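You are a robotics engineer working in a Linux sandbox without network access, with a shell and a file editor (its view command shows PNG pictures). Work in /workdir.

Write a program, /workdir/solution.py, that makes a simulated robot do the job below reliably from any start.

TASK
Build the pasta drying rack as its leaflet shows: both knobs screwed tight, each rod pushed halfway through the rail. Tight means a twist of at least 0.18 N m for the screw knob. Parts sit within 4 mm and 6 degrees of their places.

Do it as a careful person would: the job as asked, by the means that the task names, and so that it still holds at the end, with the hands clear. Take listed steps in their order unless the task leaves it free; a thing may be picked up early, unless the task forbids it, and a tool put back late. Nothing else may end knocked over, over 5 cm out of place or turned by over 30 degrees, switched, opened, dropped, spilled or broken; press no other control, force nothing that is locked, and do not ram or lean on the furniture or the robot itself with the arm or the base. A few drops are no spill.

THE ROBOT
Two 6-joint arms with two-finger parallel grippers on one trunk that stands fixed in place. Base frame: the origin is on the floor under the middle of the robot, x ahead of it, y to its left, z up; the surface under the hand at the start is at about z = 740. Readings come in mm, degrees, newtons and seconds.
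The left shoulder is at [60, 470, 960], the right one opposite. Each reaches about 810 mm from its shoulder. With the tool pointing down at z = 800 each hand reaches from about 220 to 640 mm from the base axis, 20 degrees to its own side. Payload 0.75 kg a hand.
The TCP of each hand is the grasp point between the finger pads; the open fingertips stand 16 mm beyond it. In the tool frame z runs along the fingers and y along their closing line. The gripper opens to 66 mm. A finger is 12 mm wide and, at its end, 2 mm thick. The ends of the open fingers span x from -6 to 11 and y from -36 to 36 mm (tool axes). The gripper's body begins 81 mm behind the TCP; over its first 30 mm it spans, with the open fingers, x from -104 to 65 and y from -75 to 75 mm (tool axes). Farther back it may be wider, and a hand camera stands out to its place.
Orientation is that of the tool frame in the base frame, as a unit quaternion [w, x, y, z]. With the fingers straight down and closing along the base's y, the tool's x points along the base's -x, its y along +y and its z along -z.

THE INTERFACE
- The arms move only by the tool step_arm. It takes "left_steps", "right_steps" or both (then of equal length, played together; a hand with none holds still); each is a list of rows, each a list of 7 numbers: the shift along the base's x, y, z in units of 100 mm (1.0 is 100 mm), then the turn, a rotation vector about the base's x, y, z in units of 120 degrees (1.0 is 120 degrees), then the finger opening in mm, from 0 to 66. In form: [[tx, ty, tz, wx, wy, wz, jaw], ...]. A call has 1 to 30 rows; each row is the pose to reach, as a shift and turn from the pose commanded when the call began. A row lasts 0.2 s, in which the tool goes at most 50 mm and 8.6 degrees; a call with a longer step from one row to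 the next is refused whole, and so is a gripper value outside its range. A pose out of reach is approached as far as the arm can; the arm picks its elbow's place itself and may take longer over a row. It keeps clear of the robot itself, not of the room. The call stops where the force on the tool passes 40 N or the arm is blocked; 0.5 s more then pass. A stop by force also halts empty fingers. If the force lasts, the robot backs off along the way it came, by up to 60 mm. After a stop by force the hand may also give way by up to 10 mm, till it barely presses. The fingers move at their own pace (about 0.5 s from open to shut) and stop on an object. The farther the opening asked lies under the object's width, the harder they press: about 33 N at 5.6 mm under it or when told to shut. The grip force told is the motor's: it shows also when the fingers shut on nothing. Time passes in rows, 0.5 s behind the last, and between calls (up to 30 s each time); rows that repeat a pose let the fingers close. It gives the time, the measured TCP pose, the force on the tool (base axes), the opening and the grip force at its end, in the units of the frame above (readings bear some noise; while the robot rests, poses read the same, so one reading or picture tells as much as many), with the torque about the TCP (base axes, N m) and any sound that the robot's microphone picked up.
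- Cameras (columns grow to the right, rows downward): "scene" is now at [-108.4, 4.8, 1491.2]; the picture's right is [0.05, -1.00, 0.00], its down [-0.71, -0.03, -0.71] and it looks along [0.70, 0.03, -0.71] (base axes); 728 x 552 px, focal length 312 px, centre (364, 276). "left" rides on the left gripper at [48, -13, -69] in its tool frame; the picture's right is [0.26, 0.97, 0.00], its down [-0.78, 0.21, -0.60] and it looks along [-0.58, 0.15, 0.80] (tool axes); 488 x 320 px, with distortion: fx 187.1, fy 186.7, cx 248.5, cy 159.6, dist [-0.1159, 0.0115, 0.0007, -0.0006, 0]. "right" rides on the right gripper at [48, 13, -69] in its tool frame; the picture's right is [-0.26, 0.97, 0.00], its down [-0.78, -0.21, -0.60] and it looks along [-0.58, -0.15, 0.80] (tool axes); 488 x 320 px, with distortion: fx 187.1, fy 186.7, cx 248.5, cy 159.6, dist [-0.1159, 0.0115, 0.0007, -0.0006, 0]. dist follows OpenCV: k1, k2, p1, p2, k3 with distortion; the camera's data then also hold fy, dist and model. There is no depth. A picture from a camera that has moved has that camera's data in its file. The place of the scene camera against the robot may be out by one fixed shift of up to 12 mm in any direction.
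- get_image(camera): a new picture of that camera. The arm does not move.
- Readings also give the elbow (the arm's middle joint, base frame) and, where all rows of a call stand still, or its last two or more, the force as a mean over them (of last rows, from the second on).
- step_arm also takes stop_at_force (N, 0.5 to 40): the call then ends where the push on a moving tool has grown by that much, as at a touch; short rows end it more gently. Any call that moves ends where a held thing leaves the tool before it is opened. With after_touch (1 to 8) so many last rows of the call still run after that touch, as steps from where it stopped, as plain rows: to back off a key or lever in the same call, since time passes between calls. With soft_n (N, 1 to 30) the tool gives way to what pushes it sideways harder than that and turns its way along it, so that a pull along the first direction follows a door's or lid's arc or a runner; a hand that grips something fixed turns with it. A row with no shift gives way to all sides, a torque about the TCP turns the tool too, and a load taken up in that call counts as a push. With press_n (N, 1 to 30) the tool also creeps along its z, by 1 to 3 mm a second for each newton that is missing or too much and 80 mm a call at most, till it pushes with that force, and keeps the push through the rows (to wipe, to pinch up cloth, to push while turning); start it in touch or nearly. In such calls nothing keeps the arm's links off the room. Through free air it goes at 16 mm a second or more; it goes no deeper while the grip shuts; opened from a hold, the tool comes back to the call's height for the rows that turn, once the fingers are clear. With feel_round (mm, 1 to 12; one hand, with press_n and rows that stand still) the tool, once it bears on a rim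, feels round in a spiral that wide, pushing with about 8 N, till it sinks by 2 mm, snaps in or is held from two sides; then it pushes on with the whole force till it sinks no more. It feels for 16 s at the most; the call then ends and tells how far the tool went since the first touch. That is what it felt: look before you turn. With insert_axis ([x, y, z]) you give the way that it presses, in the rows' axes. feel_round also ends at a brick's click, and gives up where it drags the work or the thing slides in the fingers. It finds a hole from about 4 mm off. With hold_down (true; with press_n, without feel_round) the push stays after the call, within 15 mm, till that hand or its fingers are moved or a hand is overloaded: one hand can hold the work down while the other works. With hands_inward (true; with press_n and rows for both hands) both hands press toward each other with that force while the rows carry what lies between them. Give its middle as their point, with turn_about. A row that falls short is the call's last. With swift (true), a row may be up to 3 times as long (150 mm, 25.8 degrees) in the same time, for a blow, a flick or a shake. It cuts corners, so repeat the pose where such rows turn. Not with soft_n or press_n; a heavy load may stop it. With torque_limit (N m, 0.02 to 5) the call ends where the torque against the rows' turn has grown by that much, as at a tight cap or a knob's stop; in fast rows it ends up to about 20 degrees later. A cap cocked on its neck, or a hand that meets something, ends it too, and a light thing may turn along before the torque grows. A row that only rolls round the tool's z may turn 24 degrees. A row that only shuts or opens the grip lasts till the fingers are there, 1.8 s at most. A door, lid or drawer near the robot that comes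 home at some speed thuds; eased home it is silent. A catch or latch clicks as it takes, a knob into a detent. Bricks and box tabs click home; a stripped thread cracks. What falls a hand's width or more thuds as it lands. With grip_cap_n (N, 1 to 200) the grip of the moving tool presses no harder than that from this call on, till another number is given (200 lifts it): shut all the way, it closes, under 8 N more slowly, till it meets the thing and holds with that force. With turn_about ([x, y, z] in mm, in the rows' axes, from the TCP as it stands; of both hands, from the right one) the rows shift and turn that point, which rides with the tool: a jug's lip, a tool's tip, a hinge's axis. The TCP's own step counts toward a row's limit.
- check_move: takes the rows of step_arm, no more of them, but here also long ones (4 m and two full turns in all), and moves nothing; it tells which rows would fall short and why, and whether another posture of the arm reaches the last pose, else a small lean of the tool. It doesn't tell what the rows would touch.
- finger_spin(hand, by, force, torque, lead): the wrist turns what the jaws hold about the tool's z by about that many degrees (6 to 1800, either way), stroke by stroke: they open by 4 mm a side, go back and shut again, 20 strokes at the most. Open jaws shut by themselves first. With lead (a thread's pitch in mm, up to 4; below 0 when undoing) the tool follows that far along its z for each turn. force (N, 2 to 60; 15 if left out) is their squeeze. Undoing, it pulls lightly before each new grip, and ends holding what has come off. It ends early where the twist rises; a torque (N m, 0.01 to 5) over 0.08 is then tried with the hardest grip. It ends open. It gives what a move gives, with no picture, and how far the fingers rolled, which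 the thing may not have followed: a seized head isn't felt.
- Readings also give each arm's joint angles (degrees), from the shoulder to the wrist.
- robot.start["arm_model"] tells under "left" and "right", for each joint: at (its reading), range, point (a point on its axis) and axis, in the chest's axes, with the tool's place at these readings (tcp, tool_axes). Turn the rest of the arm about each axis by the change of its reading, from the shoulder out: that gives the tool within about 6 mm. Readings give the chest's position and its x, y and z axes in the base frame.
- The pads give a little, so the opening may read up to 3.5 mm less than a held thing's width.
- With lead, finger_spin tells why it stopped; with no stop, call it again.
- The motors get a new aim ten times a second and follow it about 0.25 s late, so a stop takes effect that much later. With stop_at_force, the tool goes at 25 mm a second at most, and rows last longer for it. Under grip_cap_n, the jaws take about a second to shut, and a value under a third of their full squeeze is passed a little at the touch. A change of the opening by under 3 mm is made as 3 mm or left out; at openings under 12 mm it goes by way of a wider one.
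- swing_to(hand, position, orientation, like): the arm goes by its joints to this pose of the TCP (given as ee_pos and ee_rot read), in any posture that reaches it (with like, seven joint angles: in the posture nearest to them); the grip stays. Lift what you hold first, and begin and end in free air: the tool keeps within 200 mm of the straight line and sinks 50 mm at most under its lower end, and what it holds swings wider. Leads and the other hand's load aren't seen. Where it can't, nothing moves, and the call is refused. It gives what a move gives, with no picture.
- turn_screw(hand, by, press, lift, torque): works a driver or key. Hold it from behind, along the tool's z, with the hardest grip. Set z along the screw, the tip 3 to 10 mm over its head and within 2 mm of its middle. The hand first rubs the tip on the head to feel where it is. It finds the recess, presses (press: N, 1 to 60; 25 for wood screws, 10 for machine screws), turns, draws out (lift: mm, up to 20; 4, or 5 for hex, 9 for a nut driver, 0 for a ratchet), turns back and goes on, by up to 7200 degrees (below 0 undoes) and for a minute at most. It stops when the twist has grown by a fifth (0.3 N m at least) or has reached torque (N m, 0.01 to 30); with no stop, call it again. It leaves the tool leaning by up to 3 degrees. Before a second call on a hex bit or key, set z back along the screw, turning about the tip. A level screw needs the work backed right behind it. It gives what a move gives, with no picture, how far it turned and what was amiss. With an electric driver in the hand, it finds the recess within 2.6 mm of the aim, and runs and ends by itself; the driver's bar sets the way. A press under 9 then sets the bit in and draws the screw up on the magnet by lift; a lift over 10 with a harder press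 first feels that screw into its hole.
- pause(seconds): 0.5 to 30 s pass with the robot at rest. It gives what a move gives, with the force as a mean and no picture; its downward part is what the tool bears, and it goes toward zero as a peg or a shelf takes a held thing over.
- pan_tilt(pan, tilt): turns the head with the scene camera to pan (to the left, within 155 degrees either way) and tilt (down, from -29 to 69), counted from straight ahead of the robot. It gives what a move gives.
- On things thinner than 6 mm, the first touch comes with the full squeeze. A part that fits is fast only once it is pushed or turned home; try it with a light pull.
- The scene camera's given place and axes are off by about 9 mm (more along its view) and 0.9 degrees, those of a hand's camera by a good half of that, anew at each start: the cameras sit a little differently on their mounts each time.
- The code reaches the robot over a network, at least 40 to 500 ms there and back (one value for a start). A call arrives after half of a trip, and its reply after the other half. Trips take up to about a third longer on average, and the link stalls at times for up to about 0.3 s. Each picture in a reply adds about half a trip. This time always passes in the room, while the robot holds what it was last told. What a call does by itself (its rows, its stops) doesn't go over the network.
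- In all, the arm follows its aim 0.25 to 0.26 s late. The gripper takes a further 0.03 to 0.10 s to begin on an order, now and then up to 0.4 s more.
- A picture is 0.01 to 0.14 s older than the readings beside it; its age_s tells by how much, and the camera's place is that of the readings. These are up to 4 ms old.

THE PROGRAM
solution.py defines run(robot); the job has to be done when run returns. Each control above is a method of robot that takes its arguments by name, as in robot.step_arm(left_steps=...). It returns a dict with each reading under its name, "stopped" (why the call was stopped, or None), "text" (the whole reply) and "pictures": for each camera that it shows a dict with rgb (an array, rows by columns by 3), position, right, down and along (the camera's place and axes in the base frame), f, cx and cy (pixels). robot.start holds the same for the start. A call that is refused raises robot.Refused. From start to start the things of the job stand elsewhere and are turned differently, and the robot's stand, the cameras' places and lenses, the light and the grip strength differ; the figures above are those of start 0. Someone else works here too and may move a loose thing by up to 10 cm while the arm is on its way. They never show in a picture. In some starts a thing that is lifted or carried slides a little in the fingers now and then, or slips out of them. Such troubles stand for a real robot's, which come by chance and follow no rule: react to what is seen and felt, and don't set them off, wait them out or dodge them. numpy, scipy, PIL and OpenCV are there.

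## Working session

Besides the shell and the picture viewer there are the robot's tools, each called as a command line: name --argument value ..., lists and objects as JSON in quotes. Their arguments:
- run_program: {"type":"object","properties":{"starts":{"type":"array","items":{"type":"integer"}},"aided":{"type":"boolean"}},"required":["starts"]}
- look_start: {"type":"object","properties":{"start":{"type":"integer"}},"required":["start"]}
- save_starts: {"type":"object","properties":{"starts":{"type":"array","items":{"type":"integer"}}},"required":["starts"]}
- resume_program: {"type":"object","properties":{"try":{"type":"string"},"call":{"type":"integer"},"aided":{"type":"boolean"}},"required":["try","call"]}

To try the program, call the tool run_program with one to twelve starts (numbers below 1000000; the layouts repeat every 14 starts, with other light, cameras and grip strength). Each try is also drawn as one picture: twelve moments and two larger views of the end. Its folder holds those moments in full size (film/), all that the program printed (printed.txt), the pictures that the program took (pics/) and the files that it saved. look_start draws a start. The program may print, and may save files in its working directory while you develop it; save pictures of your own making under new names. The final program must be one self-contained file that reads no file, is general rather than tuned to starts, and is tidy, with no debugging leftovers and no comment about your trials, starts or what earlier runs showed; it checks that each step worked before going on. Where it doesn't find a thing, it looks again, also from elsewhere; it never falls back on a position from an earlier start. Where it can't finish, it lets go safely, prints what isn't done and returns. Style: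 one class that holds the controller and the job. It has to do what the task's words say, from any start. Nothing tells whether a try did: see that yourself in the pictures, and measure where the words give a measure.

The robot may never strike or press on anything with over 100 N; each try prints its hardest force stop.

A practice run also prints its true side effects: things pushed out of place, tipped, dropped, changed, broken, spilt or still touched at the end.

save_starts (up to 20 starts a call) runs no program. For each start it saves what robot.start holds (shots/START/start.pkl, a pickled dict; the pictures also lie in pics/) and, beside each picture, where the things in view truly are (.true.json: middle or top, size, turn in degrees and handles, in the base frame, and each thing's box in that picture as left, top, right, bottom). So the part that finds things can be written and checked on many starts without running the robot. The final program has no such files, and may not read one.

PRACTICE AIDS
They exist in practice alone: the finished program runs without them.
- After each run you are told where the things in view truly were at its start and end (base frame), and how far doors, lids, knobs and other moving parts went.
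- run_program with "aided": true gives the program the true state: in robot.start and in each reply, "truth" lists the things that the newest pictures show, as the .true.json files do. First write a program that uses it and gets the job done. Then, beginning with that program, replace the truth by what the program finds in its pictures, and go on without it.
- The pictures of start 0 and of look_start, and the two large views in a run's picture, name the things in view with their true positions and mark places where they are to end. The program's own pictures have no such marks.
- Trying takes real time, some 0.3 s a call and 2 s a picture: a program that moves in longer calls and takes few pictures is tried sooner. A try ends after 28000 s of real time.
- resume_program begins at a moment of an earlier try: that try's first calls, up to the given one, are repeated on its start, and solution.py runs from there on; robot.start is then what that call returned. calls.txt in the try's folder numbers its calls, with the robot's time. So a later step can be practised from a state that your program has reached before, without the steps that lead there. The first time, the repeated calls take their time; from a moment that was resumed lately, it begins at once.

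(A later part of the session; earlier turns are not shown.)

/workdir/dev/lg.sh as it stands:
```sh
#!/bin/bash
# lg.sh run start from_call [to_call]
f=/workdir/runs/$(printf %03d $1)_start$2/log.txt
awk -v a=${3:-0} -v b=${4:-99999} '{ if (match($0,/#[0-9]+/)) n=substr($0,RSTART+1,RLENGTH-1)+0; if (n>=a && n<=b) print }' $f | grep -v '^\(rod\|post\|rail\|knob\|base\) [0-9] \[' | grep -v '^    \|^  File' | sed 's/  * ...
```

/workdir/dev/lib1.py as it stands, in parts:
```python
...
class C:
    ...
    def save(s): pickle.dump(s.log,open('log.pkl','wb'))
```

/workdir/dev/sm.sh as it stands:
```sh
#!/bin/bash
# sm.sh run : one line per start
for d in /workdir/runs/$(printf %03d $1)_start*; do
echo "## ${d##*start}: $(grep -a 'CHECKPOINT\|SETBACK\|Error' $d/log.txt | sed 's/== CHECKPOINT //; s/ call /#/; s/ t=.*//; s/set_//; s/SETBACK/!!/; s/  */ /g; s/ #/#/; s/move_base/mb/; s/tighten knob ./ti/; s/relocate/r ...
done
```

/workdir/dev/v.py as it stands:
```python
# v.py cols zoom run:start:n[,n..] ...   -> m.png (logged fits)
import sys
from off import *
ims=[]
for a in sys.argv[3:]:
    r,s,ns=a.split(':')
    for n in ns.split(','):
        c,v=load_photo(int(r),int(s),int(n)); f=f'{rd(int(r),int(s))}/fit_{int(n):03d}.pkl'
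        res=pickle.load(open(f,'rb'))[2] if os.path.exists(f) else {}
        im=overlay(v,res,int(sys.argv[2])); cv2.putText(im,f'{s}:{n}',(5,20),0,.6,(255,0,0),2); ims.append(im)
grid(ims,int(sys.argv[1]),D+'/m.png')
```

run_program --starts '[160,161,162,163,164,165,166,167,168,169,170,171]'

```text
start 160: the program ran to its end; ended at 1235 s after 864 calls; force stops 0; side effects: none; picture: runs/036_start160/film.png
truly, at the start (base frame, mm): slate base middle [455.0, 109.0, 760.0], turned -87.0 degrees; square post middle [559.0, -82.0, 832.0], turned -119.0 degrees; square post middle [729.0, -121.0, 832.0], turned -108.0 degrees; drilled rail middle [626.0, -276.0, 752.0], turned 27.0 degrees; drying rod middle [547.0, 533.0, 758.0], turned -105.0 degrees; drying rod middle [540.0, 504.0, 758.0], turned -105.0 degrees; drying rod middle [532.0, 475.0, 758.0], turned -105.0 degrees; drying rod middle [524.0, 446.0, 758.0], turned -105.0 degrees; drying rod middle [516.0, 417.0, 758.0], turned -105.0 degrees; drying rod middle [508.0, 388.0, 758.0], turned -105.0 degrees; drying rod middle [501.0, 359.0, 758.0], turned -105.0 degrees; screw knob middle [561.0, 189.0, 754.0], turned 20.0 degrees; screw knob middle [616.0, 121.0, 754.0], turned 145.0 degrees; rod rest middle [524.0, 447.0, 749.0], turned -105.0 degrees; icing nozzle middle [445.0, -360.0, 760.0], turned -90.0 degrees; icing nozzle middle [457.0, -415.0, 760.0], turned -90.0 degrees
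truly, at the end (base frame, mm): slate base middle [351.0, 22.0, 760.0], turned -101.0 degrees; square post middle [375.0, 150.0, 850.0], turned -102.0 degrees; square post middle [326.0, -106.0, 850.0], turned -12.0 degrees; drilled rail middle [350.0, 21.0, 920.0], turned 79.0 degrees; drying rod middle [370.0, 115.0, 919.0], turned -101.0 degrees; drying rod middle [363.0, 84.0, 919.0], turned -100.0 degrees; drying rod middle [357.0, 52.0, 919.0], turned -100.0 degrees; drying rod middle [351.0, 21.0, 919.0], turned -101.0 degrees; drying rod middle [345.0, -11.0, 919.0], turned -101.0 degrees; drying rod middle [339.0, -42.0, 919.0], turned -101.0 degrees; drying rod middle [333.0, -74.0, 919.0], turned -101.0 degrees; screw knob middle [375.0, 150.0, 946.0], turned 17.0 degrees; screw knob middle [326.0, -106.0, 946.0], turned 92.0 degrees; icing nozzle middle [457.0, -415.0, 760.0], turned -90.0 degrees; icing nozzle middle [445.0, -470.0, 760.0], turned -90.0 degrees; icing nozzle middle [445.0, -360.0, 760.0], turned -90.0 degrees
Setback: the post 2 has slipped out
The rack is built.

start 161: the program ran to its end; ended at 1034 s after 700 calls; force stops 0; side effects: none; picture: runs/036_start161/film.png
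truly, at the start (base frame, mm): slate base middle [374.0, 171.0, 760.0], turned -93.0 degrees; square post middle [483.0, -61.0, 832.0], turned -120.0 degrees; square post middle [713.0, 99.0, 832.0], turned -83.0 degrees; drilled rail middle [447.0, -162.0, 752.0], turned -11.0 degrees; drying rod middle [476.0, 555.0, 758.0], turned -87.0 degrees; drying rod middle [478.0, 525.0, 758.0], turned -87.0 degrees; drying rod middle [479.0, 495.0, 758.0], turned -87.0 degrees; drying rod middle [480.0, 465.0, 758.0], turned -87.0 degrees; drying rod middle [482.0, 435.0, 758.0], turned -87.0 degrees; drying rod middle [483.0, 405.0, 758.0], turned -87.0 degrees; drying rod middle [484.0, 375.0, 758.0], turned -87.0 degrees; screw knob middle [500.0, 34.0, 754.0], turned -113.0 degrees; screw knob middle [507.0, 263.0, 754.0], turned 32.0 degrees; rod rest middle [480.0, 467.0, 749.0], turned -87.0 degrees; icing nozzle middle [445.0, -260.0, 760.0], turned -90.0 degrees; icing nozzle middle [457.0, -315.0, 760.0], turned -90.0 degrees
truly, at the end (base frame, mm): slate base middle [353.0, 46.0, 760.0], turned -98.0 degrees; square post middle [371.0, 175.0, 850.0], turned 171.0 degrees; square post middle [335.0, -82.0, 850.0], turned -9.0 degrees; drilled rail middle [354.0, 46.0, 920.0], turned -98.0 degrees; drying rod middle [367.0, 141.0, 919.0], turned -98.0 degrees; drying rod middle [362.0, 109.0, 919.0], turned -98.0 degrees; drying rod middle [359.0, 77.0, 919.0], turned -98.0 degrees; drying rod middle [355.0, 46.0, 919.0], turned -98.0 degrees; drying rod middle [349.0, 14.0, 919.0], turned -98.0 degrees; drying rod middle [345.0, -18.0, 919.0], turned -98.0 degrees; drying rod middle [341.0, -50.0, 919.0], turned -98.0 degrees; screw knob middle [335.0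, -82.0, 946.0], turned -127.0 degrees; screw knob middle [371.0, 175.0, 946.0], turned -28.0 degrees; icing nozzle middle [457.0, -425.0, 760.0], turned -90.0 degrees; icing nozzle middle [445.0, -370.0, 760.0], turned -90.0 degrees; icing nozzle middle [457.0, -315.0, 760.0], turned -90.0 degrees
The rack is built.

start 162: the program ran to its end; ended at 1192 s after 756 calls; force stops 0; side effects: none; picture: runs/036_start162/film.png
truly, at the start (base frame, mm): slate base middle [608.0, 33.0, 760.0], turned -60.0 degrees; square post middle [527.0, -194.0, 832.0], turned -123.0 degrees; square post middle [662.0, -240.0, 832.0], turned -123.0 degrees; drilled rail middle [553.0, -326.0, 752.0], turned 6.0 degrees; drying rod middle [525.0, 429.0, 758.0], turned -126.0 degrees; drying rod middle [508.0, 405.0, 758.0], turned -126.0 degrees; drying rod middle [490.0, 381.0, 758.0], turned -126.0 degrees; drying rod middle [472.0, 357.0, 758.0], turned -126.0 degrees; drying rod middle [454.0, 333.0, 758.0], turned -126.0 degrees; drying rod middle [437.0, 308.0, 758.0], turned -126.0 degrees; drying rod middle [419.0, 284.0, 758.0], turned -126.0 degrees; screw knob middle [404.0, -95.0, 754.0], turned -109.0 degrees; screw knob middle [392.0, -1.0, 754.0], turned 119.0 degrees; rod rest middle [473.0, 358.0, 749.0], turned -126.0 degrees
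truly, at the end (base frame, mm): slate base middle [355.0, 41.0, 760.0], turned -94.0 degrees; square post middle [346.0, -89.0, 850.0], turned -5.0 degrees; square post middle [364.0, 171.0, 850.0], turned -95.0 degrees; drilled rail middle [355.0, 42.0, 920.0], turned 86.0 degrees; drying rod middle [363.0, 137.0, 919.0], turned -94.0 degrees; drying rod middle [360.0, 105.0, 919.0], turned -94.0 degrees; drying rod middle [359.0, 73.0, 919.0], turned -94.0 degrees; drying rod middle [355.0, 41.0, 919.0], turned -94.0 degrees; drying rod middle [355.0, 9.0, 919.0], turned -94.0 degrees; drying rod middle [352.0, -23.0, 919.0], turned -94.0 degrees; drying rod middle [349.0, -55.0, 919.0], turned -94.0 degrees; screw knob middle [346.0, -89.0, 946.0], turned -171.0 degrees; screw knob middle [364.0, 171.0, 946.0], turned 159.0 degrees; icing nozzle middle [495.0, -410.0, 760.0], turned -90.0 degrees; icing nozzle middle [507.0, -465.0, 760.0], turned -90.0 degrees
The rack is built.

start 163: the program ran to its end; ended at 1144 s after 821 calls; force stops 0; side effects: none; picture: runs/036_start163/film.png
truly, at the start (base frame, mm): slate base middle [449.0, 97.0, 760.0], turned 97.0 degrees; square post middle [642.0, -38.0, 832.0], turned -100.0 degrees; square post middle [701.0, -70.0, 832.0], turned -90.0 degrees; drilled rail middle [521.0, -214.0, 752.0], turned -1.0 degrees; drying rod middle [509.0, 488.0, 758.0], turned -92.0 degrees; drying rod middle [508.0, 458.0, 758.0], turned -92.0 degrees; drying rod middle [507.0, 428.0, 758.0], turned -92.0 degrees; drying rod middle [506.0, 398.0, 758.0], turned -92.0 degrees; drying rod middle [504.0, 368.0, 758.0], turned -92.0 degrees; drying rod middle [503.0, 338.0, 758.0], turned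 -92.0 degrees; drying rod middle [502.0, 308.0, 758.0], turned -92.0 degrees; screw knob middle [518.0, -335.0, 754.0], turned 143.0 degrees; screw knob middle [617.0, -114.0, 754.0], turned 43.0 degrees; rod rest middle [506.0, 399.0, 749.0], turned -92.0 degrees; icing nozzle middle [445.0, -360.0, 760.0], turned -90.0 degrees
truly, at the end (base frame, mm): slate base middle [347.0, 34.0, 760.0], turned 83.0 degrees; square post middle [331.0, -95.0, 850.0], turned -8.0 degrees; square post middle [364.0, 163.0, 850.0], turned -8.0 degrees; drilled rail middle [347.0, 34.0, 920.0], turned 83.0 degrees; drying rod middle [358.0, 130.0, 919.0], turned -99.0 degrees; drying rod middle [356.0, 97.0, 919.0], turned -97.0 degrees; drying rod middle [353.0, 65.0, 919.0], turned -97.0 degrees; drying rod middle [349.0, 33.0, 919.0], turned -97.0 degrees; drying rod middle [342.0, 2.0, 919.0], turned -97.0 degrees; drying rod middle [339.0, -30.0, 919.0], turned -97.0 degrees; drying rod middle [334.0, -61.0, 919.0], turned -95.0 degrees; screw knob middle [331.0, -95.0, 946.0], turned 30.0 degrees; screw knob middle [364.0, 163.0, 946.0], turned 66.0 degrees; icing nozzle middle [457.0, -415.0, 760.0], turned -90.0 degrees; icing nozzle middle [445.0, -470.0, 760.0], turned -90.0 degrees; icing nozzle middle [445.0, -360.0, 760.0], turned -90.0 degrees
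The rack is built.

start 164: the program ran to its end; ended at 1041 s after 696 calls; force stops 0; side effects: none; picture: runs/036_start164/film.png
truly, at the start (base frame, mm): slate base middle [553.0, 3.0, 760.0], turned 180.0 degrees; square post middle [449.0, -108.0, 832.0], turned -113.0 degrees; square post middle [710.0, -131.0, 832.0], turned -124.0 degrees; drilled rail middle [587.0, -253.0, 752.0], turned 176.0 degrees; drying rod middle [415.0, 514.0, 758.0], turned -78.0 degrees; drying rod middle [422.0, 485.0, 758.0], turned -78.0 degrees; drying rod middle [428.0, 456.0, 758.0], turned -78.0 degrees; drying rod middle [434.0, 426.0, 758.0], turned -78.0 degrees; drying rod middle [440.0, 397.0, 758.0], turned -78.0 degrees; drying rod middle [446.0, 368.0, 758.0], turned -78.0 degrees; drying rod middle [453.0, 338.0, 758.0], turned -78.0 degrees; screw knob middle [298.0, -79.0, 754.0], turned -176.0 degrees; screw knob middle [569.0, 145.0, 754.0], turned -148.0 degrees; rod rest middle [434.0, 428.0, 749.0], turned -78.0 degrees; icing nozzle middle [445.0, -360.0, 760.0], turned -90.0 degrees
truly, at the end (base frame, mm): slate base middle [351.0, 19.0, 760.0], turned 79.0 degrees; square post middle [376.0, 146.0, 850.0], turned -13.0 degrees; square post middle [326.0, -109.0, 850.0], turned 168.0 degrees; drilled rail middle [351.0, 18.0, 920.0], turned -101.0 degrees; drying rod middle [370.0, 112.0, 919.0], turned -101.0 degrees; drying rod middle [364.0, 81.0, 919.0], turned -101.0 degrees; drying rod middle [356.0, 50.0, 919.0], turned -101.0 degrees; drying rod middle [351.0, 18.0, 919.0], turned -102.0 degrees; drying rod middle [346.0, -14.0, 919.0], turned -101.0 degrees; drying rod middle [339.0, -45.0, 919.0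], turned -101.0 degrees; drying rod middle [332.0, -76.0, 919.0], turned -102.0 degrees; screw knob middle [326.0, -109.0, 946.0], turned 110.0 degrees; screw knob middle [376.0, 146.0, 946.0], turned -151.0 degrees; icing nozzle middle [457.0, -415.0, 760.0], turned -90.0 degrees; icing nozzle middle [445.0, -470.0, 760.0], turned -90.0 degrees; icing nozzle middle [445.0, -360.0, 760.0], turned -90.0 degrees
The rack is built.

start 165: the program ran to its end; ended at 1448 s after 734 calls; force stops 0; side effects: none; picture: runs/036_start165/film.png
truly, at the start (base frame, mm): slate base middle [474.0, 68.0, 760.0], turned 121.0 degrees; square post middle [547.0, -131.0, 832.0], turned -87.0 degrees; square post middle [653.0, -128.0, 832.0], turned -62.0 degrees; drilled rail middle [493.0, -279.0, 752.0], turned -5.0 degrees; drying rod middle [473.0, 473.0, 758.0], turned -65.0 degrees; drying rod middle [486.0, 445.0, 758.0], turned -65.0 degrees; drying rod middle [499.0, 418.0, 758.0], turned -65.0 degrees; drying rod middle [511.0, 391.0, 758.0], turned -65.0 degrees; drying rod middle [524.0, 364.0, 758.0], turned -65.0 degrees; drying rod middle [536.0, 336.0, 758.0], turned -65.0 degrees; drying rod middle [549.0, 309.0, 758.0], turned -65.0 degrees; screw knob middle [431.0, -163.0, 754.0], turned 126.0 degrees; screw knob middle [626.0, -186.0, 754.0], turned 5.0 degrees; rod rest middle [510.0, 392.0, 749.0], turned -65.0 degrees; icing nozzle middle [445.0, -360.0, 760.0], turned -90.0 degrees
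truly, at the end (base frame, mm): slate base middle [347.0, 28.0, 760.0], turned 79.0 degrees; square post middle [372.0, 156.0, 850.0], turned -12.0 degrees; square post middle [322.0, -100.0, 850.0], turned -102.0 degrees; drilled rail middle [346.0, 28.0, 920.0], turned 79.0 degrees; drying rod middle [364.0, 122.0, 919.0], turned -101.0 degrees; drying rod middle [359.0, 91.0, 919.0], turned -101.0 degrees; drying rod middle [354.0, 59.0, 919.0], turned 79.0 degrees; drying rod middle [346.0, 28.0, 919.0], turned 79.0 degrees; drying rod middle [341.0, -4.0, 919.0], turned -101.0 degrees; drying rod middle [334.0, -35.0, 919.0], turned -101.0 degrees; drying rod middle [328.0, -66.0, 919.0], turned -101.0 degrees; screw knob middle [322.0, -100.0, 946.0], turned -164.0 degrees; screw knob middle [372.0, 156.0, 946.0], turned 67.0 degrees; icing nozzle middle [457.0, -415.0, 760.0], turned -90.0 degrees; icing nozzle middle [445.0, -470.0, 760.0], turned -90.0 degrees; icing nozzle middle [445.0, -360.0, 760.0], turned -90.0 degrees
The rack is built.

start 166: the program ran to its end; ended at 1020 s after 709 calls; force stops 0; side effects: none; picture: runs/036_start166/film.png
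truly, at the start (base frame, mm): slate base middle [486.0, -13.0, 760.0], turned 30.0 degrees; square post middle [489.0, -200.0, 832.0], turned -82.0 degrees; square post middle [655.0, -230.0, 832.0], turned -125.0 degrees; drilled rail middle [590.0, -289.0, 752.0], turned 4.0 degrees; drying rod middle [412.0, 409.0, 758.0], turned -81.0 degrees; drying rod middle [417.0, 380.0, 758.0], turned -81.0 degrees; drying rod middle [422.0, 350.0, 758.0], turned -81.0 degrees; drying rod middle [426.0, 320.0, 758.0], turned -81.0 degrees; drying rod middle [431.0, 291.0, 758.0], turned -81.0 degrees; drying rod middle [436.0, 261.0, 758.0], turned -81.0 degrees; drying rod middle [441.0, 232.0, 758.0], turned -81.0 degrees; screw knob middle [590.0, -424.0, 754.0], turned 156.0 degrees; screw knob middle [455.0, -355.0, 754.0], turned 161.0 degrees; rod rest middle [426.0, 322.0, 749.0], turned -81.0 degrees; icing nozzle middle [445.0, -460.0, 760.0], turned -90.0 degrees
truly, at the end (base frame, mm): slate base middle [368.0, 19.0, 760.0], turned 79.0 degrees; square post middle [344.0, -109.0, 851.0], turned -11.0 degrees; square post middle [392.0, 148.0, 851.0], turned -101.0 degrees; drilled rail middle [368.0, 19.0, 920.0], turned 79.0 degrees; drying rod middle [387.0, 113.0, 919.0], turned 80.0 degrees; drying rod middle [379.0, 82.0, 919.0], turned -101.0 degrees; drying rod middle [373.0, 50.0, 919.0], turned -101.0 degrees; drying rod middle [369.0, 19.0, 919.0], turned 80.0 degrees; drying rod middle [363.0, -13.0, 919.0], turned 80.0 degrees; drying rod middle [357.0, -44.0, 919.0], turned 80.0 degrees; drying rod middle [351.0, -76.0, 919.0], turned 80.0 degrees; screw knob middle [344.0, -109.0, 946.0], turned 69.0 degrees; screw knob middle [392.0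, 148.0, 946.0], turned 81.0 degrees; icing nozzle middle [445.0, -460.0, 760.0], turned -90.0 degrees; icing nozzle middle [457.0, -515.0, 760.0], turned -90.0 degrees; rod rest middle [425.0, 322.0, 749.0], turned -81.0 degrees
The rack is built.

start 167: the program ran to its end; ended at 1122 s after 726 calls; force stops 0; side effects: none; picture: runs/036_start167/film.png
truly, at the start (base frame, mm): slate base middle [598.0, 16.0, 760.0], turned -90.0 degrees; square post middle [510.0, -247.0, 832.0], turned -53.0 degrees; square post middle [744.0, -167.0, 832.0], turned -119.0 degrees; drilled rail middle [718.0, -315.0, 752.0], turned -2.0 degrees; drying rod middle [525.0, 429.0, 758.0], turned -92.0 degrees; drying rod middle [524.0, 399.0, 758.0], turned -92.0 degrees; drying rod middle [523.0, 369.0, 758.0], turned -92.0 degrees; drying rod middle [522.0, 339.0, 758.0], turned -92.0 degrees; drying rod middle [521.0, 309.0, 758.0], turned -92.0 degrees; drying rod middle [520.0, 279.0, 758.0], turned -92.0 degrees; drying rod middle [520.0, 249.0, 758.0], turned -92.0 degrees; screw knob middle [426.0, 47.0, 754.0], turned 58.0 degrees; screw knob middle [313.0, -178.0, 754.0], turned -102.0 degrees; rod rest middle [522.0, 341.0, 749.0], turned -92.0 degrees
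truly, at the end (base frame, mm): slate base middle [376.0, 20.0, 760.0], turned -97.0 degrees; square post middle [393.0, 149.0, 850.0], turned 82.0 degrees; square post middle [360.0, -109.0, 850.0], turned 171.0 degrees; drilled rail middle [376.0, 19.0, 920.0], turned 83.0 degrees; drying rod middle [388.0, 114.0, 919.0], turned -97.0 degrees; drying rod middle [385.0, 82.0, 919.0], turned -97.0 degrees; drying rod middle [380.0, 51.0, 919.0], turned -97.0 degrees; drying rod middle [376.0, 19.0, 919.0], turned -97.0 degrees; drying rod middle [371.0, -13.0, 919.0], turned -97.0 degrees; drying rod middle [368.0, -45.0, 919.0], turned -96.0 degrees; drying rod middle [365.0, -75.0, 919.0], turned -97.0 degrees; screw knob middle [360.0, -109.0, 946.0], turned -95.0 degrees; screw knob middle [393.0, 149.0, 946.0], turned 141.0 degrees; icing nozzle middle [495.0, -460.0, 760.0], turned -90.0 degrees
The rack is built.

start 168: the program ran to its end; ended at 1128 s after 707 calls; force stops 0; side effects: none; picture: runs/036_start168/film.png
truly, at the start (base frame, mm): slate base middle [381.0, 98.0, 760.0], turned 124.0 degrees; square post middle [473.0, -149.0, 832.0], turned -120.0 degrees; square post middle [626.0, -43.0, 832.0], turned -69.0 degrees; drilled rail middle [549.0, -213.0, 752.0], turned -179.0 degrees; drying rod middle [476.0, 519.0, 758.0], turned -80.0 degrees; drying rod middle [481.0, 489.0, 758.0], turned -80.0 degrees; drying rod middle [487.0, 460.0, 758.0], turned -80.0 degrees; drying rod middle [492.0, 430.0, 758.0], turned -80.0 degrees; drying rod middle [497.0, 401.0, 758.0], turned -80.0 degrees; drying rod middle [502.0, 371.0, 758.0], turned -80.0 degrees; drying rod middle [508.0, 342.0, 758.0], turned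 -80.0 degrees; screw knob middle [580.0, -296.0, 754.0], turned -12.0 degrees; screw knob middle [588.0, 80.0, 754.0], turned 60.0 degrees; rod rest middle [492.0, 432.0, 749.0], turned -80.0 degrees
truly, at the end (base frame, mm): slate base middle [362.0, 14.0, 760.0], turned 78.0 degrees; square post middle [388.0, 141.0, 850.0], turned -13.0 degrees; square post middle [335.0, -113.0, 850.0], turned -103.0 degrees; drilled rail middle [361.0, 14.0, 920.0], turned -102.0 degrees; drying rod middle [382.0, 108.0, 919.0], turned -102.0 degrees; drying rod middle [376.0, 76.0, 919.0], turned -102.0 degrees; drying rod middle [368.0, 45.0, 919.0], turned -102.0 degrees; drying rod middle [362.0, 13.0, 919.0], turned -102.0 degrees; drying rod middle [353.0, -17.0, 919.0], turned -102.0 degrees; drying rod middle [349.0, -49.0, 919.0], turned -102.0 degrees; drying rod middle [342.0, -79.0, 919.0], turned -102.0 degrees; screw knob middle [335.0, -113.0, 946.0], turned -3.0 degrees; screw knob middle [388.0, 141.0, 946.0], turned 43.0 degrees; icing nozzle middle [457.0, -415.0, 760.0], turned -90.0 degrees; icing nozzle middle [445.0, -470.0, 760.0], turned -90.0 degrees; icing nozzle middle [445.0, -360.0, 760.0], turned -90.0 degrees
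The rack is built.

start 169: the program ran to its end; ended at 1215 s after 713 calls; force stops 0; side effects: none; picture: runs/036_start169/film.png
truly, at the start (base frame, mm): slate base middle [463.0, 87.0, 760.0], turned 156.0 degrees; square post middle [703.0, -42.0, 832.0], turned -110.0 degrees; square post middle [541.0, -119.0, 832.0], turned -89.0 degrees; drilled rail middle [637.0, -246.0, 752.0], turned 178.0 degrees; drying rod middle [461.0, 451.0, 758.0], turned -126.0 degrees; drying rod middle [443.0, 427.0, 758.0], turned -126.0 degrees; drying rod middle [426.0, 403.0, 758.0], turned -126.0 degrees; drying rod middle [408.0, 378.0, 758.0], turned -126.0 degrees; drying rod middle [391.0, 354.0, 758.0], turned -126.0 degrees; drying rod middle [373.0, 330.0, 758.0], turned -126.0 degrees; drying rod middle [356.0, 305.0, 758.0], turned -126.0 degrees; screw knob middle [365.0, -157.0, 754.0], turned 149.0 degrees; screw knob middle [483.0, -141.0, 754.0], turned 166.0 degrees; rod rest middle [409.0, 379.0, 749.0], turned -126.0 degrees; pasta rack leaflet middle [801.0, 240.0, 873.0], turned -97.0 degrees; icing nozzle middle [445.0, -360.0, 760.0], turned -90.0 degrees
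truly, at the end (base frame, mm): slate base middle [367.0, 48.0, 760.0], turned 77.0 degrees; square post middle [338.0, -78.0, 851.0], turned -13.0 degrees; square post middle [397.0, 175.0, 851.0], turned -104.0 degrees; drilled rail middle [367.0, 48.0, 920.0], turned -103.0 degrees; drying rod middle [391.0, 141.0, 919.0], turned -103.0 degrees; drying rod middle [382.0, 110.0, 919.0], turned -103.0 degrees; drying rod middle [360.0, 16.0, 919.0], turned -103.0 degrees; drying rod middle [354.0, -15.0, 919.0], turned -103.0 degrees; drying rod middle [367.0, 48.0, 919.0], turned -103.0 degrees; drying rod middle [376.0, 78.0, 919.0], turned -103.0 degrees; drying rod middle [347.0, -46.0, 919.0], turned -103.0 degrees; screw knob middle [338.0, -78.0, 946.0], turned 22.0 degrees; screw knob middle [397.0, 175.0, 946.0], turned 110.0 degrees; icing nozzle middle [457.0, -415.0, 760.0], turned -90.0 degrees; icing nozzle middle [445.0, -470.0, 760.0], turned -90.0 degrees; icing nozzle middle [445.0, -360.0, 760.0], turned -90.0 degrees
The rack is built.

start 170: the program ran to its end; ended at 1132 s after 770 calls; force stops 0; side effects: none; picture: runs/036_start170/film.png
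truly, at the start (base frame, mm): slate base middle [473.0, -69.0, 760.0], turned 176.0 degrees; square post middle [579.0, -178.0, 832.0], turned -87.0 degrees; square post middle [698.0, -142.0, 832.0], turned -91.0 degrees; drilled rail middle [671.0, -256.0, 752.0], turned -4.0 degrees; drying rod middle [383.0, 453.0, 758.0], turned -71.0 degrees; drying rod middle [393.0, 425.0, 758.0], turned -71.0 degrees; drying rod middle [402.0, 397.0, 758.0], turned -71.0 degrees; drying rod middle [412.0, 368.0, 758.0], turned -71.0 degrees; drying rod middle [421.0, 340.0, 758.0], turned -71.0 degrees; drying rod middle [431.0, 311.0, 758.0], turned -71.0 degrees; drying rod middle [441.0, 283.0, 758.0], turned -71.0 degrees; screw knob middle [424.0, 46.0, 754.0], turned 103.0 degrees; screw knob middle [324.0, -195.0, 754.0], turned -35.0 degrees; rod rest middle [411.0, 370.0, 749.0], turned -71.0 degrees; icing nozzle middle [445.0, -410.0, 760.0], turned -90.0 degrees; icing nozzle middle [457.0, -465.0, 760.0], turned -90.0 degrees
truly, at the end (base frame, mm): slate base middle [339.0, 23.0, 760.0], turned 87.0 degrees; square post middle [345.0, 153.0, 850.0], turned -94.0 degrees; square post middle [332.0, -106.0, 850.0], turned -94.0 degrees; drilled rail middle [338.0, 24.0, 920.0], turned 87.0 degrees; drying rod middle [344.0, 119.0, 919.0], turned -93.0 degrees; drying rod middle [340.0, 87.0, 919.0], turned -93.0 degrees; drying rod middle [340.0, 55.0, 919.0], turned -93.0 degrees; drying rod middle [338.0, 23.0, 919.0], turned -93.0 degrees; drying rod middle [337.0, -9.0, 919.0], turned -93.0 degrees; drying rod middle [336.0, -41.0, 919.0], turned -93.0 degrees; drying rod middle [332.0, -72.0, 919.0], turned -94.0 degrees; screw knob middle [332.0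, -106.0, 946.0], turned -78.0 degrees; screw knob middle [345.0, 153.0, 946.0], turned -107.0 degrees; icing nozzle middle [445.0, -410.0, 760.0], turned -90.0 degrees; icing nozzle middle [457.0, -465.0, 760.0], turned -90.0 degrees; rod rest middle [411.0, 369.0, 749.0], turned -71.0 degrees
The rack is built.

start 171: the program ran to its end; ended at 1061 s after 718 calls; force stops 0; side effects: none; picture: runs/036_start171/film.png
truly, at the start (base frame, mm): slate base middle [562.0, 112.0, 760.0], turned -3.0 degrees; square post middle [575.0, -183.0, 832.0], turned -95.0 degrees; square post middle [673.0, -115.0, 832.0], turned -114.0 degrees; drilled rail middle [666.0, -366.0, 752.0], turned -29.0 degrees; drying rod middle [520.0, 418.0, 758.0], turned -54.0 degrees; drying rod middle [538.0, 394.0, 758.0], turned -54.0 degrees; drying rod middle [556.0, 370.0, 758.0], turned -54.0 degrees; drying rod middle [574.0, 346.0, 758.0], turned -54.0 degrees; drying rod middle [592.0, 322.0, 758.0], turned -54.0 degrees; drying rod middle [609.0, 298.0, 758.0], turned -54.0 degrees; drying rod middle [627.0, 273.0, 758.0], turned -54.0 degrees; screw knob middle [439.0, -116.0, 754.0], turned -142.0 degrees; screw knob middle [386.0, -11.0, 754.0], turned 37.0 degrees; rod rest middle [573.0, 347.0, 749.0], turned -54.0 degrees; pasta rack leaflet middle [845.0, 283.0, 873.0], turned -87.0 degrees
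truly, at the end (base frame, mm): slate base middle [348.0, 24.0, 760.0], turned 79.0 degrees; square post middle [372.0, 152.0, 850.0], turned -102.0 degrees; square post middle [323.0, -103.0, 850.0], turned 168.0 degrees; drilled rail middle [347.0, 25.0, 920.0], turned 79.0 degrees; drying rod middle [365.0, 119.0, 919.0], turned 80.0 degrees; drying rod middle [359.0, 87.0, 919.0], turned 79.0 degrees; drying rod middle [352.0, 56.0, 919.0], turned 79.0 degrees; drying rod middle [348.0, 24.0, 919.0], turned -101.0 degrees; drying rod middle [343.0, -8.0, 919.0], turned -100.0 degrees; drying rod middle [336.0, -39.0, 919.0], turned -101.0 degrees; drying rod middle [330.0, -70.0, 919.0], turned -101.0 degrees; screw knob middle [372.0, 152.0, 946.0], turned 148.0 degrees; screw knob middle [323.0, -103.0, 946.0], turned 35.0 degrees; icing nozzle middle [495.0, -460.0, 760.0], turned -90.0 degrees
The rack is built.
```

```bash
cd /workdir; ls runs/036_start160 runs/036_start160/film; ls runs/036_start160/pics | tail -4; sed -n '1,3p;330,336p' runs/036_start160/calls.txt | cut -c1-250
python3 - <<'E'
import numpy as np
D={160:((350,21,79),[(370,115),(363,84),(357,52),(351,21),(345,-11),(339,-42),(333,-74)]),
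161:((354,46,82),[(367,141),(362,109),(359,77),(355,46),(349,14),(345,-18),(341,-50)]),
162:((355,42,86),[(363,137),(360,105),(359,73),(355,41),(355,9),(352,-23),(349,-55)]),
163:((347,34,83),[(358,130),(356,97),(353,65),(349,33),(342,2),(339,-30),(334,-61)]),
164:((351,18,79),[(370,112),(364,81),(356,50),(351,18),(346,-14),(339,-45),(332,-76)]),
165:((346,28,79),[(364,122),(359,91),(354,59),(346,28),(341,-4),(334,-35),(328,-66)]),
166:((368,19,79),[(387,113),(379,82),(373,50),(369,19),(363,-13),(357,-44),(351,-76)]),
167:((376,19,83),[(388,114),(385,82),(380,51),(376,19),(371,-13),(368,-45),(365,-75)]),
168:((361,14,78),[(382,108),(376,76),(368,45),(362,13),(353,-17),(349,-49),(342,-79)]),
169:((367,48,77),[(391,141),(382,110),(376,78),(367,48),(360,16),(354,-15),(347,-46)]),
170:((338,24,87),[(344,119),(340,87),(340,55),(338,23),(337,-9),(336,-41),(332,-72)]),
171:((347,25,79),[(365,119),(359,87),(352,56),(348,24),(343,-8),(336,-39),(330,-70)])}
for s,((x,y,a),R) in D.items():
    z=(np.array([complex(*r) for r in R])-complex(x,y))*np.exp(-1j*np.radians(a))
    print(s,'along rod',z.imag.round(1),'max',np.abs(z.imag).max().round(1))
E
python3 - <<'E'
from PIL import Image
W=Image.new('RGB',(4*400,3*300))
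for k,s in enumerate(range(160,172)):
    import glob
    im=Image.open(sorted(glob.glob(f'/workdir/runs/036_start{s}/film/*.png'))[-1]).convert('RGB')
    w,h=im.size
    W.paste(im.crop((int(w*.25),int(h*.2),int(w*.8),int(h*.7))).resize((400,300),Image.LANCZOS),(k%4*400,k//4*300))
W.save('/workdir/dev/m.png')
E
```

```text
runs/036_start160:
calls.txt
film
film.png
pics
printed.txt
solution.py

runs/036_start160/film:
00_0s.png
01_39s.png
02_105s.png
03_134s.png
04_213s.png
05_275s.png
06_424s.png
07_591s.png
08_741s.png
09_874s.png
10_1081s.png
11_1235s.png
912_right.json
912_right.png
914_right.json
914_right.png
1 1.4 s step_arm
2 2.8 s step_arm
3 3.6 s swing_to
330 471.5 s step_arm
331 471.6 s get_image
332 472.1 s get_image
333 476.6 s step_arm
334 481.5 s step_arm
335 481.6 s get_image
336 483.3 s step_arm
160 along rod [-1.7 -0.7 -1.  -1.  -1.2 -1.2 -1.4] max 1.7
161 along rod [ 0.3  0.8 -0.6 -1.   0.5  0.  -0.5] max 1.0
162 along rod [-1.4 -0.6 -1.8 -0.1 -2.3 -1.5 -0.8] max 2.3
163 along rod [ 0.8 -1.3 -2.2 -2.1  1.1  0.1  1.3] max 2.2
164 along rod [-0.7 -0.7  1.2  0.  -1.2 -0.2  0.7] max 1.2
165 along rod [ 0.3 -0.7 -1.9  0.  -1.2 -0.2 -0.3] max 1.9
166 along rod [-0.7  1.2  1.  -1.  -1.2 -1.2 -1.4] max 1.4
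167 along rod [-0.3 -1.3 -0.1  0.   1.1  0.1 -0.5] max 1.3
168 along rod [-1.  -1.8 -0.4 -1.2  1.4 -1.4 -0.8] max 1.8
169 along rod [-2.5 -0.7 -2.   0.  -0.4 -1.5 -1.7] max 2.5
170 along rod [-1.   1.3 -0.4 -0.1 -0.7 -1.4  1. ] max 1.4
171 along rod [ 0.3  0.1  1.  -1.2 -2.4 -1.4 -1.4] max 2.4
```

View /workdir/dev/m.png

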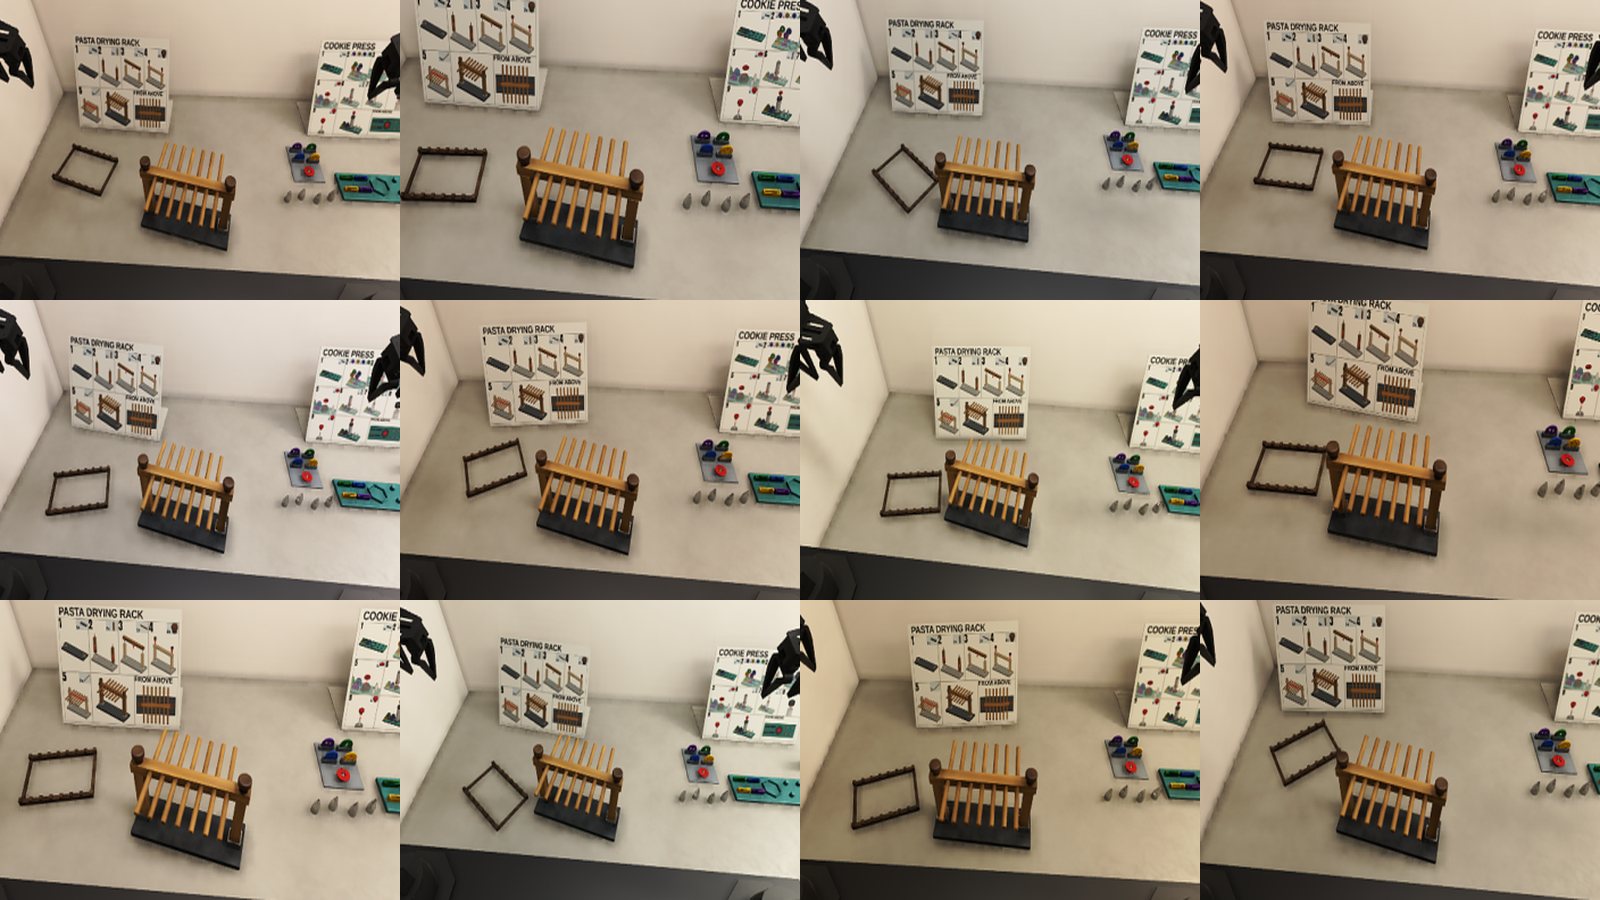

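```bash
cd /workdir; ls runs | sed 's/_start.*//' | sort | uniq -c | tail -14 | tr '\n' ' '; echo; ls -d runs/02[679]*; cat dev/e11.py; for r in 26 27; do dev/sm.sh $r | cut -c1-600; done; ls -t dev/e*.py | head
```

```text
     12 023      12 024      12 025       1 026       1 027      12 028       1 029      12 030       1 031       1 032       3 033       2 034       1 035      12 036 
runs/026_start128
runs/027_start128
runs/029_start143

def _main(d):
    r=np.random.default_rng(int(abs(d.reply['left_ee_pos'][0]*1000+d.reply['right_ee_pos'][1]*10)))
    todo={'rod':int(r.integers(1,4)), str(r.choice(['knob','knob','post','rail'])):1}; tilt=r.random()<0.6
    log('FORCED',todo,tilt)
    def fetch(s,plan):
        PastaRack.fetch(s,plan); kind=plan.name.split()[0]; todo[kind]=todo.get(kind,0)-1
        if todo[kind]==0:
            if kind=='knob' and tilt: s.glide(plan.hand,s.where(plan.hand)@about(Y,25 if s.where(plan.hand)[2,0]>-.1 else -25))
            log('FORCED DROP',plan.name,twist(s.where(plan.name))); s.set_jaw(plan.hand,s.opening[plan.hand]+8); s.send(plan.hand,np.array([s.aim[plan.hand]]*3)); s.set_jaw(plan.hand,0); s.check_grip(plan.name,[plan.hand])
    Dev.fetch=fetch
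    d.run()
## 128: ti#230  log(f'{tag}#{s.robot.n} AttributeError: Can't get local object '_main.<locals>.p' end#230  t=357.9
## 128: ti#230 end#458  t=717.1
dev/e13.py
dev/e12.py
dev/e11.py
dev/e10.py
dev/e9.py
dev/e8.py
dev/e7.py
dev/e6.py
dev/e5.py
dev/e4.py
```

```bash
cd /workdir; dev/sm.sh 24 | grep "^## 117" | cut -c1-900; grep -h "FORCED DROP knob" runs/024*/log.txt | wc -l; for s in 112 113 114 115 116 117 118 119 120 121 122 123; do echo $s $(grep -A60 "FORCED DROP knob" runs/024_start$s/log.txt | grep "search knob [12]" | head -1); done; cat dev/ku.py 2>/dev/null | head -40; ls dev/*.py | tr '\n' ' '
```

```text
## 117: scan#5 mb#37 mb#51 mb#66 mb#79 mb#92 post#92 post#134 rail#165 knob#197 !! the knob 1 has slipped out  recover#212 scan#219 knob#262 !! the knob 1 is not where it was  recover#266 scan#272 knob#296 !! the knob 1 is not where it was  recover#300 scan#306 knob#382 !! the knob 2 did not stay in its place  recover#415 scan#420 knob#454 ti#487 knob#542 reloc knob 2#542 !! no knob is within reach  recover#542 scan#546 knob#564 reloc knob 2#564 !! no knob is within reach  recover#564 scan#566 knob#585 reloc knob 2#585 !! no knob is within reach  recover#585 scan#587 knob#637 reloc knob 2#637 !! no knob is within reach  recover#637 scan#639 scan#726 knob#775 reloc knob 2#775 !! no knob is within reach  recover#775 scan#777 scan#865 knob#962 reloc knob 2#962 !! no knob is within reach  recover#962 scan#964 end#983  t=2441.9
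4
112
113
114
115
116
117 search knob 1/1 in 4.5s [ 504.9 -233.9 740. 97.8]
118 search knob 1/1 in 4.6s [494.1 188.4 740. 173.3]
119 search knob 1/1 in 4.9s [550.1 245.3 740. 65.2]
120 search knob 1/1 in 3.3s [390.1 -3.7 740. 54.6]
121
122
123
dev/ba.py dev/build.py dev/crop.py dev/e1.py dev/e10.py dev/e11.py dev/e12.py dev/e13.py dev/e2.py dev/e3.py dev/e4.py dev/e5.py dev/e6.py dev/e7.py dev/e8.py dev/e9.py dev/ed.py dev/final_036.py dev/fr.py dev/fr2.py dev/harness.py dev/ins.py dev/kin.py dev/lib0.py dev/lib1.py dev/mont.py dev/off.py dev/p.py dev/p1.py dev/p2.py dev/proto.py dev/q.py dev/rep.py dev/resume.py dev/ro.py dev/rp.py dev/sf.py dev/t1.py dev/t10.py dev/t11.py dev/t12.py dev/t13.py dev/t14.py dev/t15.py dev/t16.py dev/t17.py dev/t18.py dev/t19.py dev/t2.py dev/t20.py dev/t21.py dev/t22.py dev/t23.py dev/t24.py dev/t25.py dev/t26.py dev/t27.py dev/t28.py dev/t29.py dev/t3.py dev/t30.py dev/t31.py dev/t32.py dev/t33.py dev/t34.py dev/t35.py dev/t36.py dev/t37.py dev/t38.py dev/t39.py dev/t4.py dev/t40.py dev/t41.py dev/t42.py dev/t43.py dev/t44.py dev/t45.py dev/t46.py dev/t47.py dev/t48.py dev/t49.py dev/t49b.py dev/t5.py dev/t50.py dev/t51.py dev/t52.py dev/t53.py dev/t54.py dev/t55.py dev/t56.py dev/t57.py dev/t58.py dev/t59.py dev/t6.py dev/t60.py dev/t61.py dev/t62.py dev/t63.py dev/t64.py dev/t65.py dev/t7.py dev/t8.py dev/t9.py dev/tab.py dev/tab2.py dev/v.py dev/ver.py dev/ver2.py dev/vr.py 
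```

```bash
cd /workdir; dev/lg.sh 24 117 205 545 | grep "search\|SETBACK\|FORCED\|CHECK\|knob[12]:" | sed 's/dcam \[[^]]*\]//; s/\(base1\|post[12]\|rail1\|rod[0-9]\):[^ ]* *//g' | cut -c1-110 | awk 'NR<75'; cd dev; python3 v.py 3 1 24:117:264,266,298,300,384,386 2>&1 | tail -1
```

```text
 #208 look right  knob1:28/42(1.0mm,0.2d)
FORCED DROP knob 1 [477 -201.8 794.2 -11.8 29.5 -133.7]
SETBACK the knob 1 has slipped out 
== CHECKPOINT recover call 212 t=384.3
== CHECKPOINT scan call 219 t=398.4
 #223 look left  knob2:36/42
 #231 look right  knob2:55/64
 #233 look right  knob2:52/61
 #235 look right  knob2:49/61
 #237 look scene  knob2:49/62
 search knob 0/1 in 4.7s
 search knob 0/1 in 8.0s
 #241 look left  knob2:15/19
 #243 look left  knob2:54/64
 #249 look right  knob2:44/44
 #251 look right  knob2:55/65
 #253 look right  knob2:52/57
 #255 look scene  knob2:49/63
 search knob 1/1 in 4.5s [504.9 -233.9 740 97.8]
 #258 look right  knob1:23/34(4.7mm,0.2d)
 #260 look right  knob1:50/52(1.8mm,0.0d)
== CHECKPOINT set_knob call 262 t=511.5
 #264 look right  knob1:39/53M(3.6mm,0.3d)
 #266 look right  knob1:26/57w21!
SETBACK the knob 1 is not where it was 
== CHECKPOINT recover call 266 t=518.1
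== CHECKPOINT scan call 272 t=529.7
 #278 look left  knob2:57/66
 #280 look left  knob2:58/67
 #284 look right  knob2:45/59
 #286 look right  knob2:47/57
 #288 look right  knob2:54/61
 #290 look scene  knob2:49/63
 search knob 1/1 in 4.4s [504.5 -233.6 740 178.6]
 #293 look right  knob1:36/46(2.3mm,0.3d) knob2:49/59
 #295 look right  knob1:47/66w16! knob2:59/66
== CHECKPOINT set_knob call 296 t=596.5
 #298 look right  knob1:38/50M(4.8mm,0.3d)
 #300 look right  knob1:24/52w15!
SETBACK the knob 1 is not where it was 
== CHECKPOINT recover call 300 t=602.5
== CHECKPOINT scan call 306 t=613.2
 search base 1/1 in 1.3s [321.8 17 740 -89.4]
 search rod 7/7 in 3.8s [522.3 116.4 758 -160.8] [512.6 144.6 758 -160.6] [475.5 260.4 758 -161.4] [466 289.1 
 search knob 2/2 in 3.7s [587.1 -233.1 740 96.6] [505.9 -234.7 740 -178.4]
 #330 look left  knob1:60/67(2.9mm,0.1d) knob2:43/67w17!
 #333 look right  knob1:50/61(2.1mm,2.7d) knob2:40/56(5.0mm,0.4d)
 #335 look right  knob1:55/63 knob2:15/64w7!
 #337 look right  knob1:44/52 knob2:9/46w47!
 #342 look left  knob1:55/64
 #345 look left  knob1:54/64
 #347 look left  knob1:57/66
 #353 look right  knob1:52/64
 #355 look right  knob1:52/64
 #357 look scene  knob1:49/64
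 search knob 0/1 in 4.1s
 search knob 0/1 in 7.6s
 #361 look left  knob1:22/30
 #370 look right  knob1:53/57
 #372 look right  knob1:53/57
 #374 look right  knob1:53/62
 #376 look scene  knob1:49/64
 search knob 1/1 in 4.3s [505.7 -236.1 740 12.6]
 #379 look right  knob1:32/32(1.2mm,1.4d) knob2:43/48(5.7mm,0.8d)
 #381 look right  knob1:57/65 knob2:33/66w6
== CHECKPOINT set_knob call 382 t=823.4
 #384 look right  knob2:39/47M(5.3mm,0.4d)
 #386 look right  knob2:35/51M(1.5mm,0.8d)
 #393 look right  knob2:20/37!
 #393 look right  knob2:21/36M(10.2mm,5.5d)
 #395 look right  knob2:21/37(1.0mm,0.2d)
 #399 look right  knob2:20/36
 #400 look left  knob2:32/56w26!
 #400 look left  knob2:19/37!
FileNotFoundError: [Errno 2] No such file or directory: '/workdir/dev/../runs/024_start117/ph_264.pkl'
```

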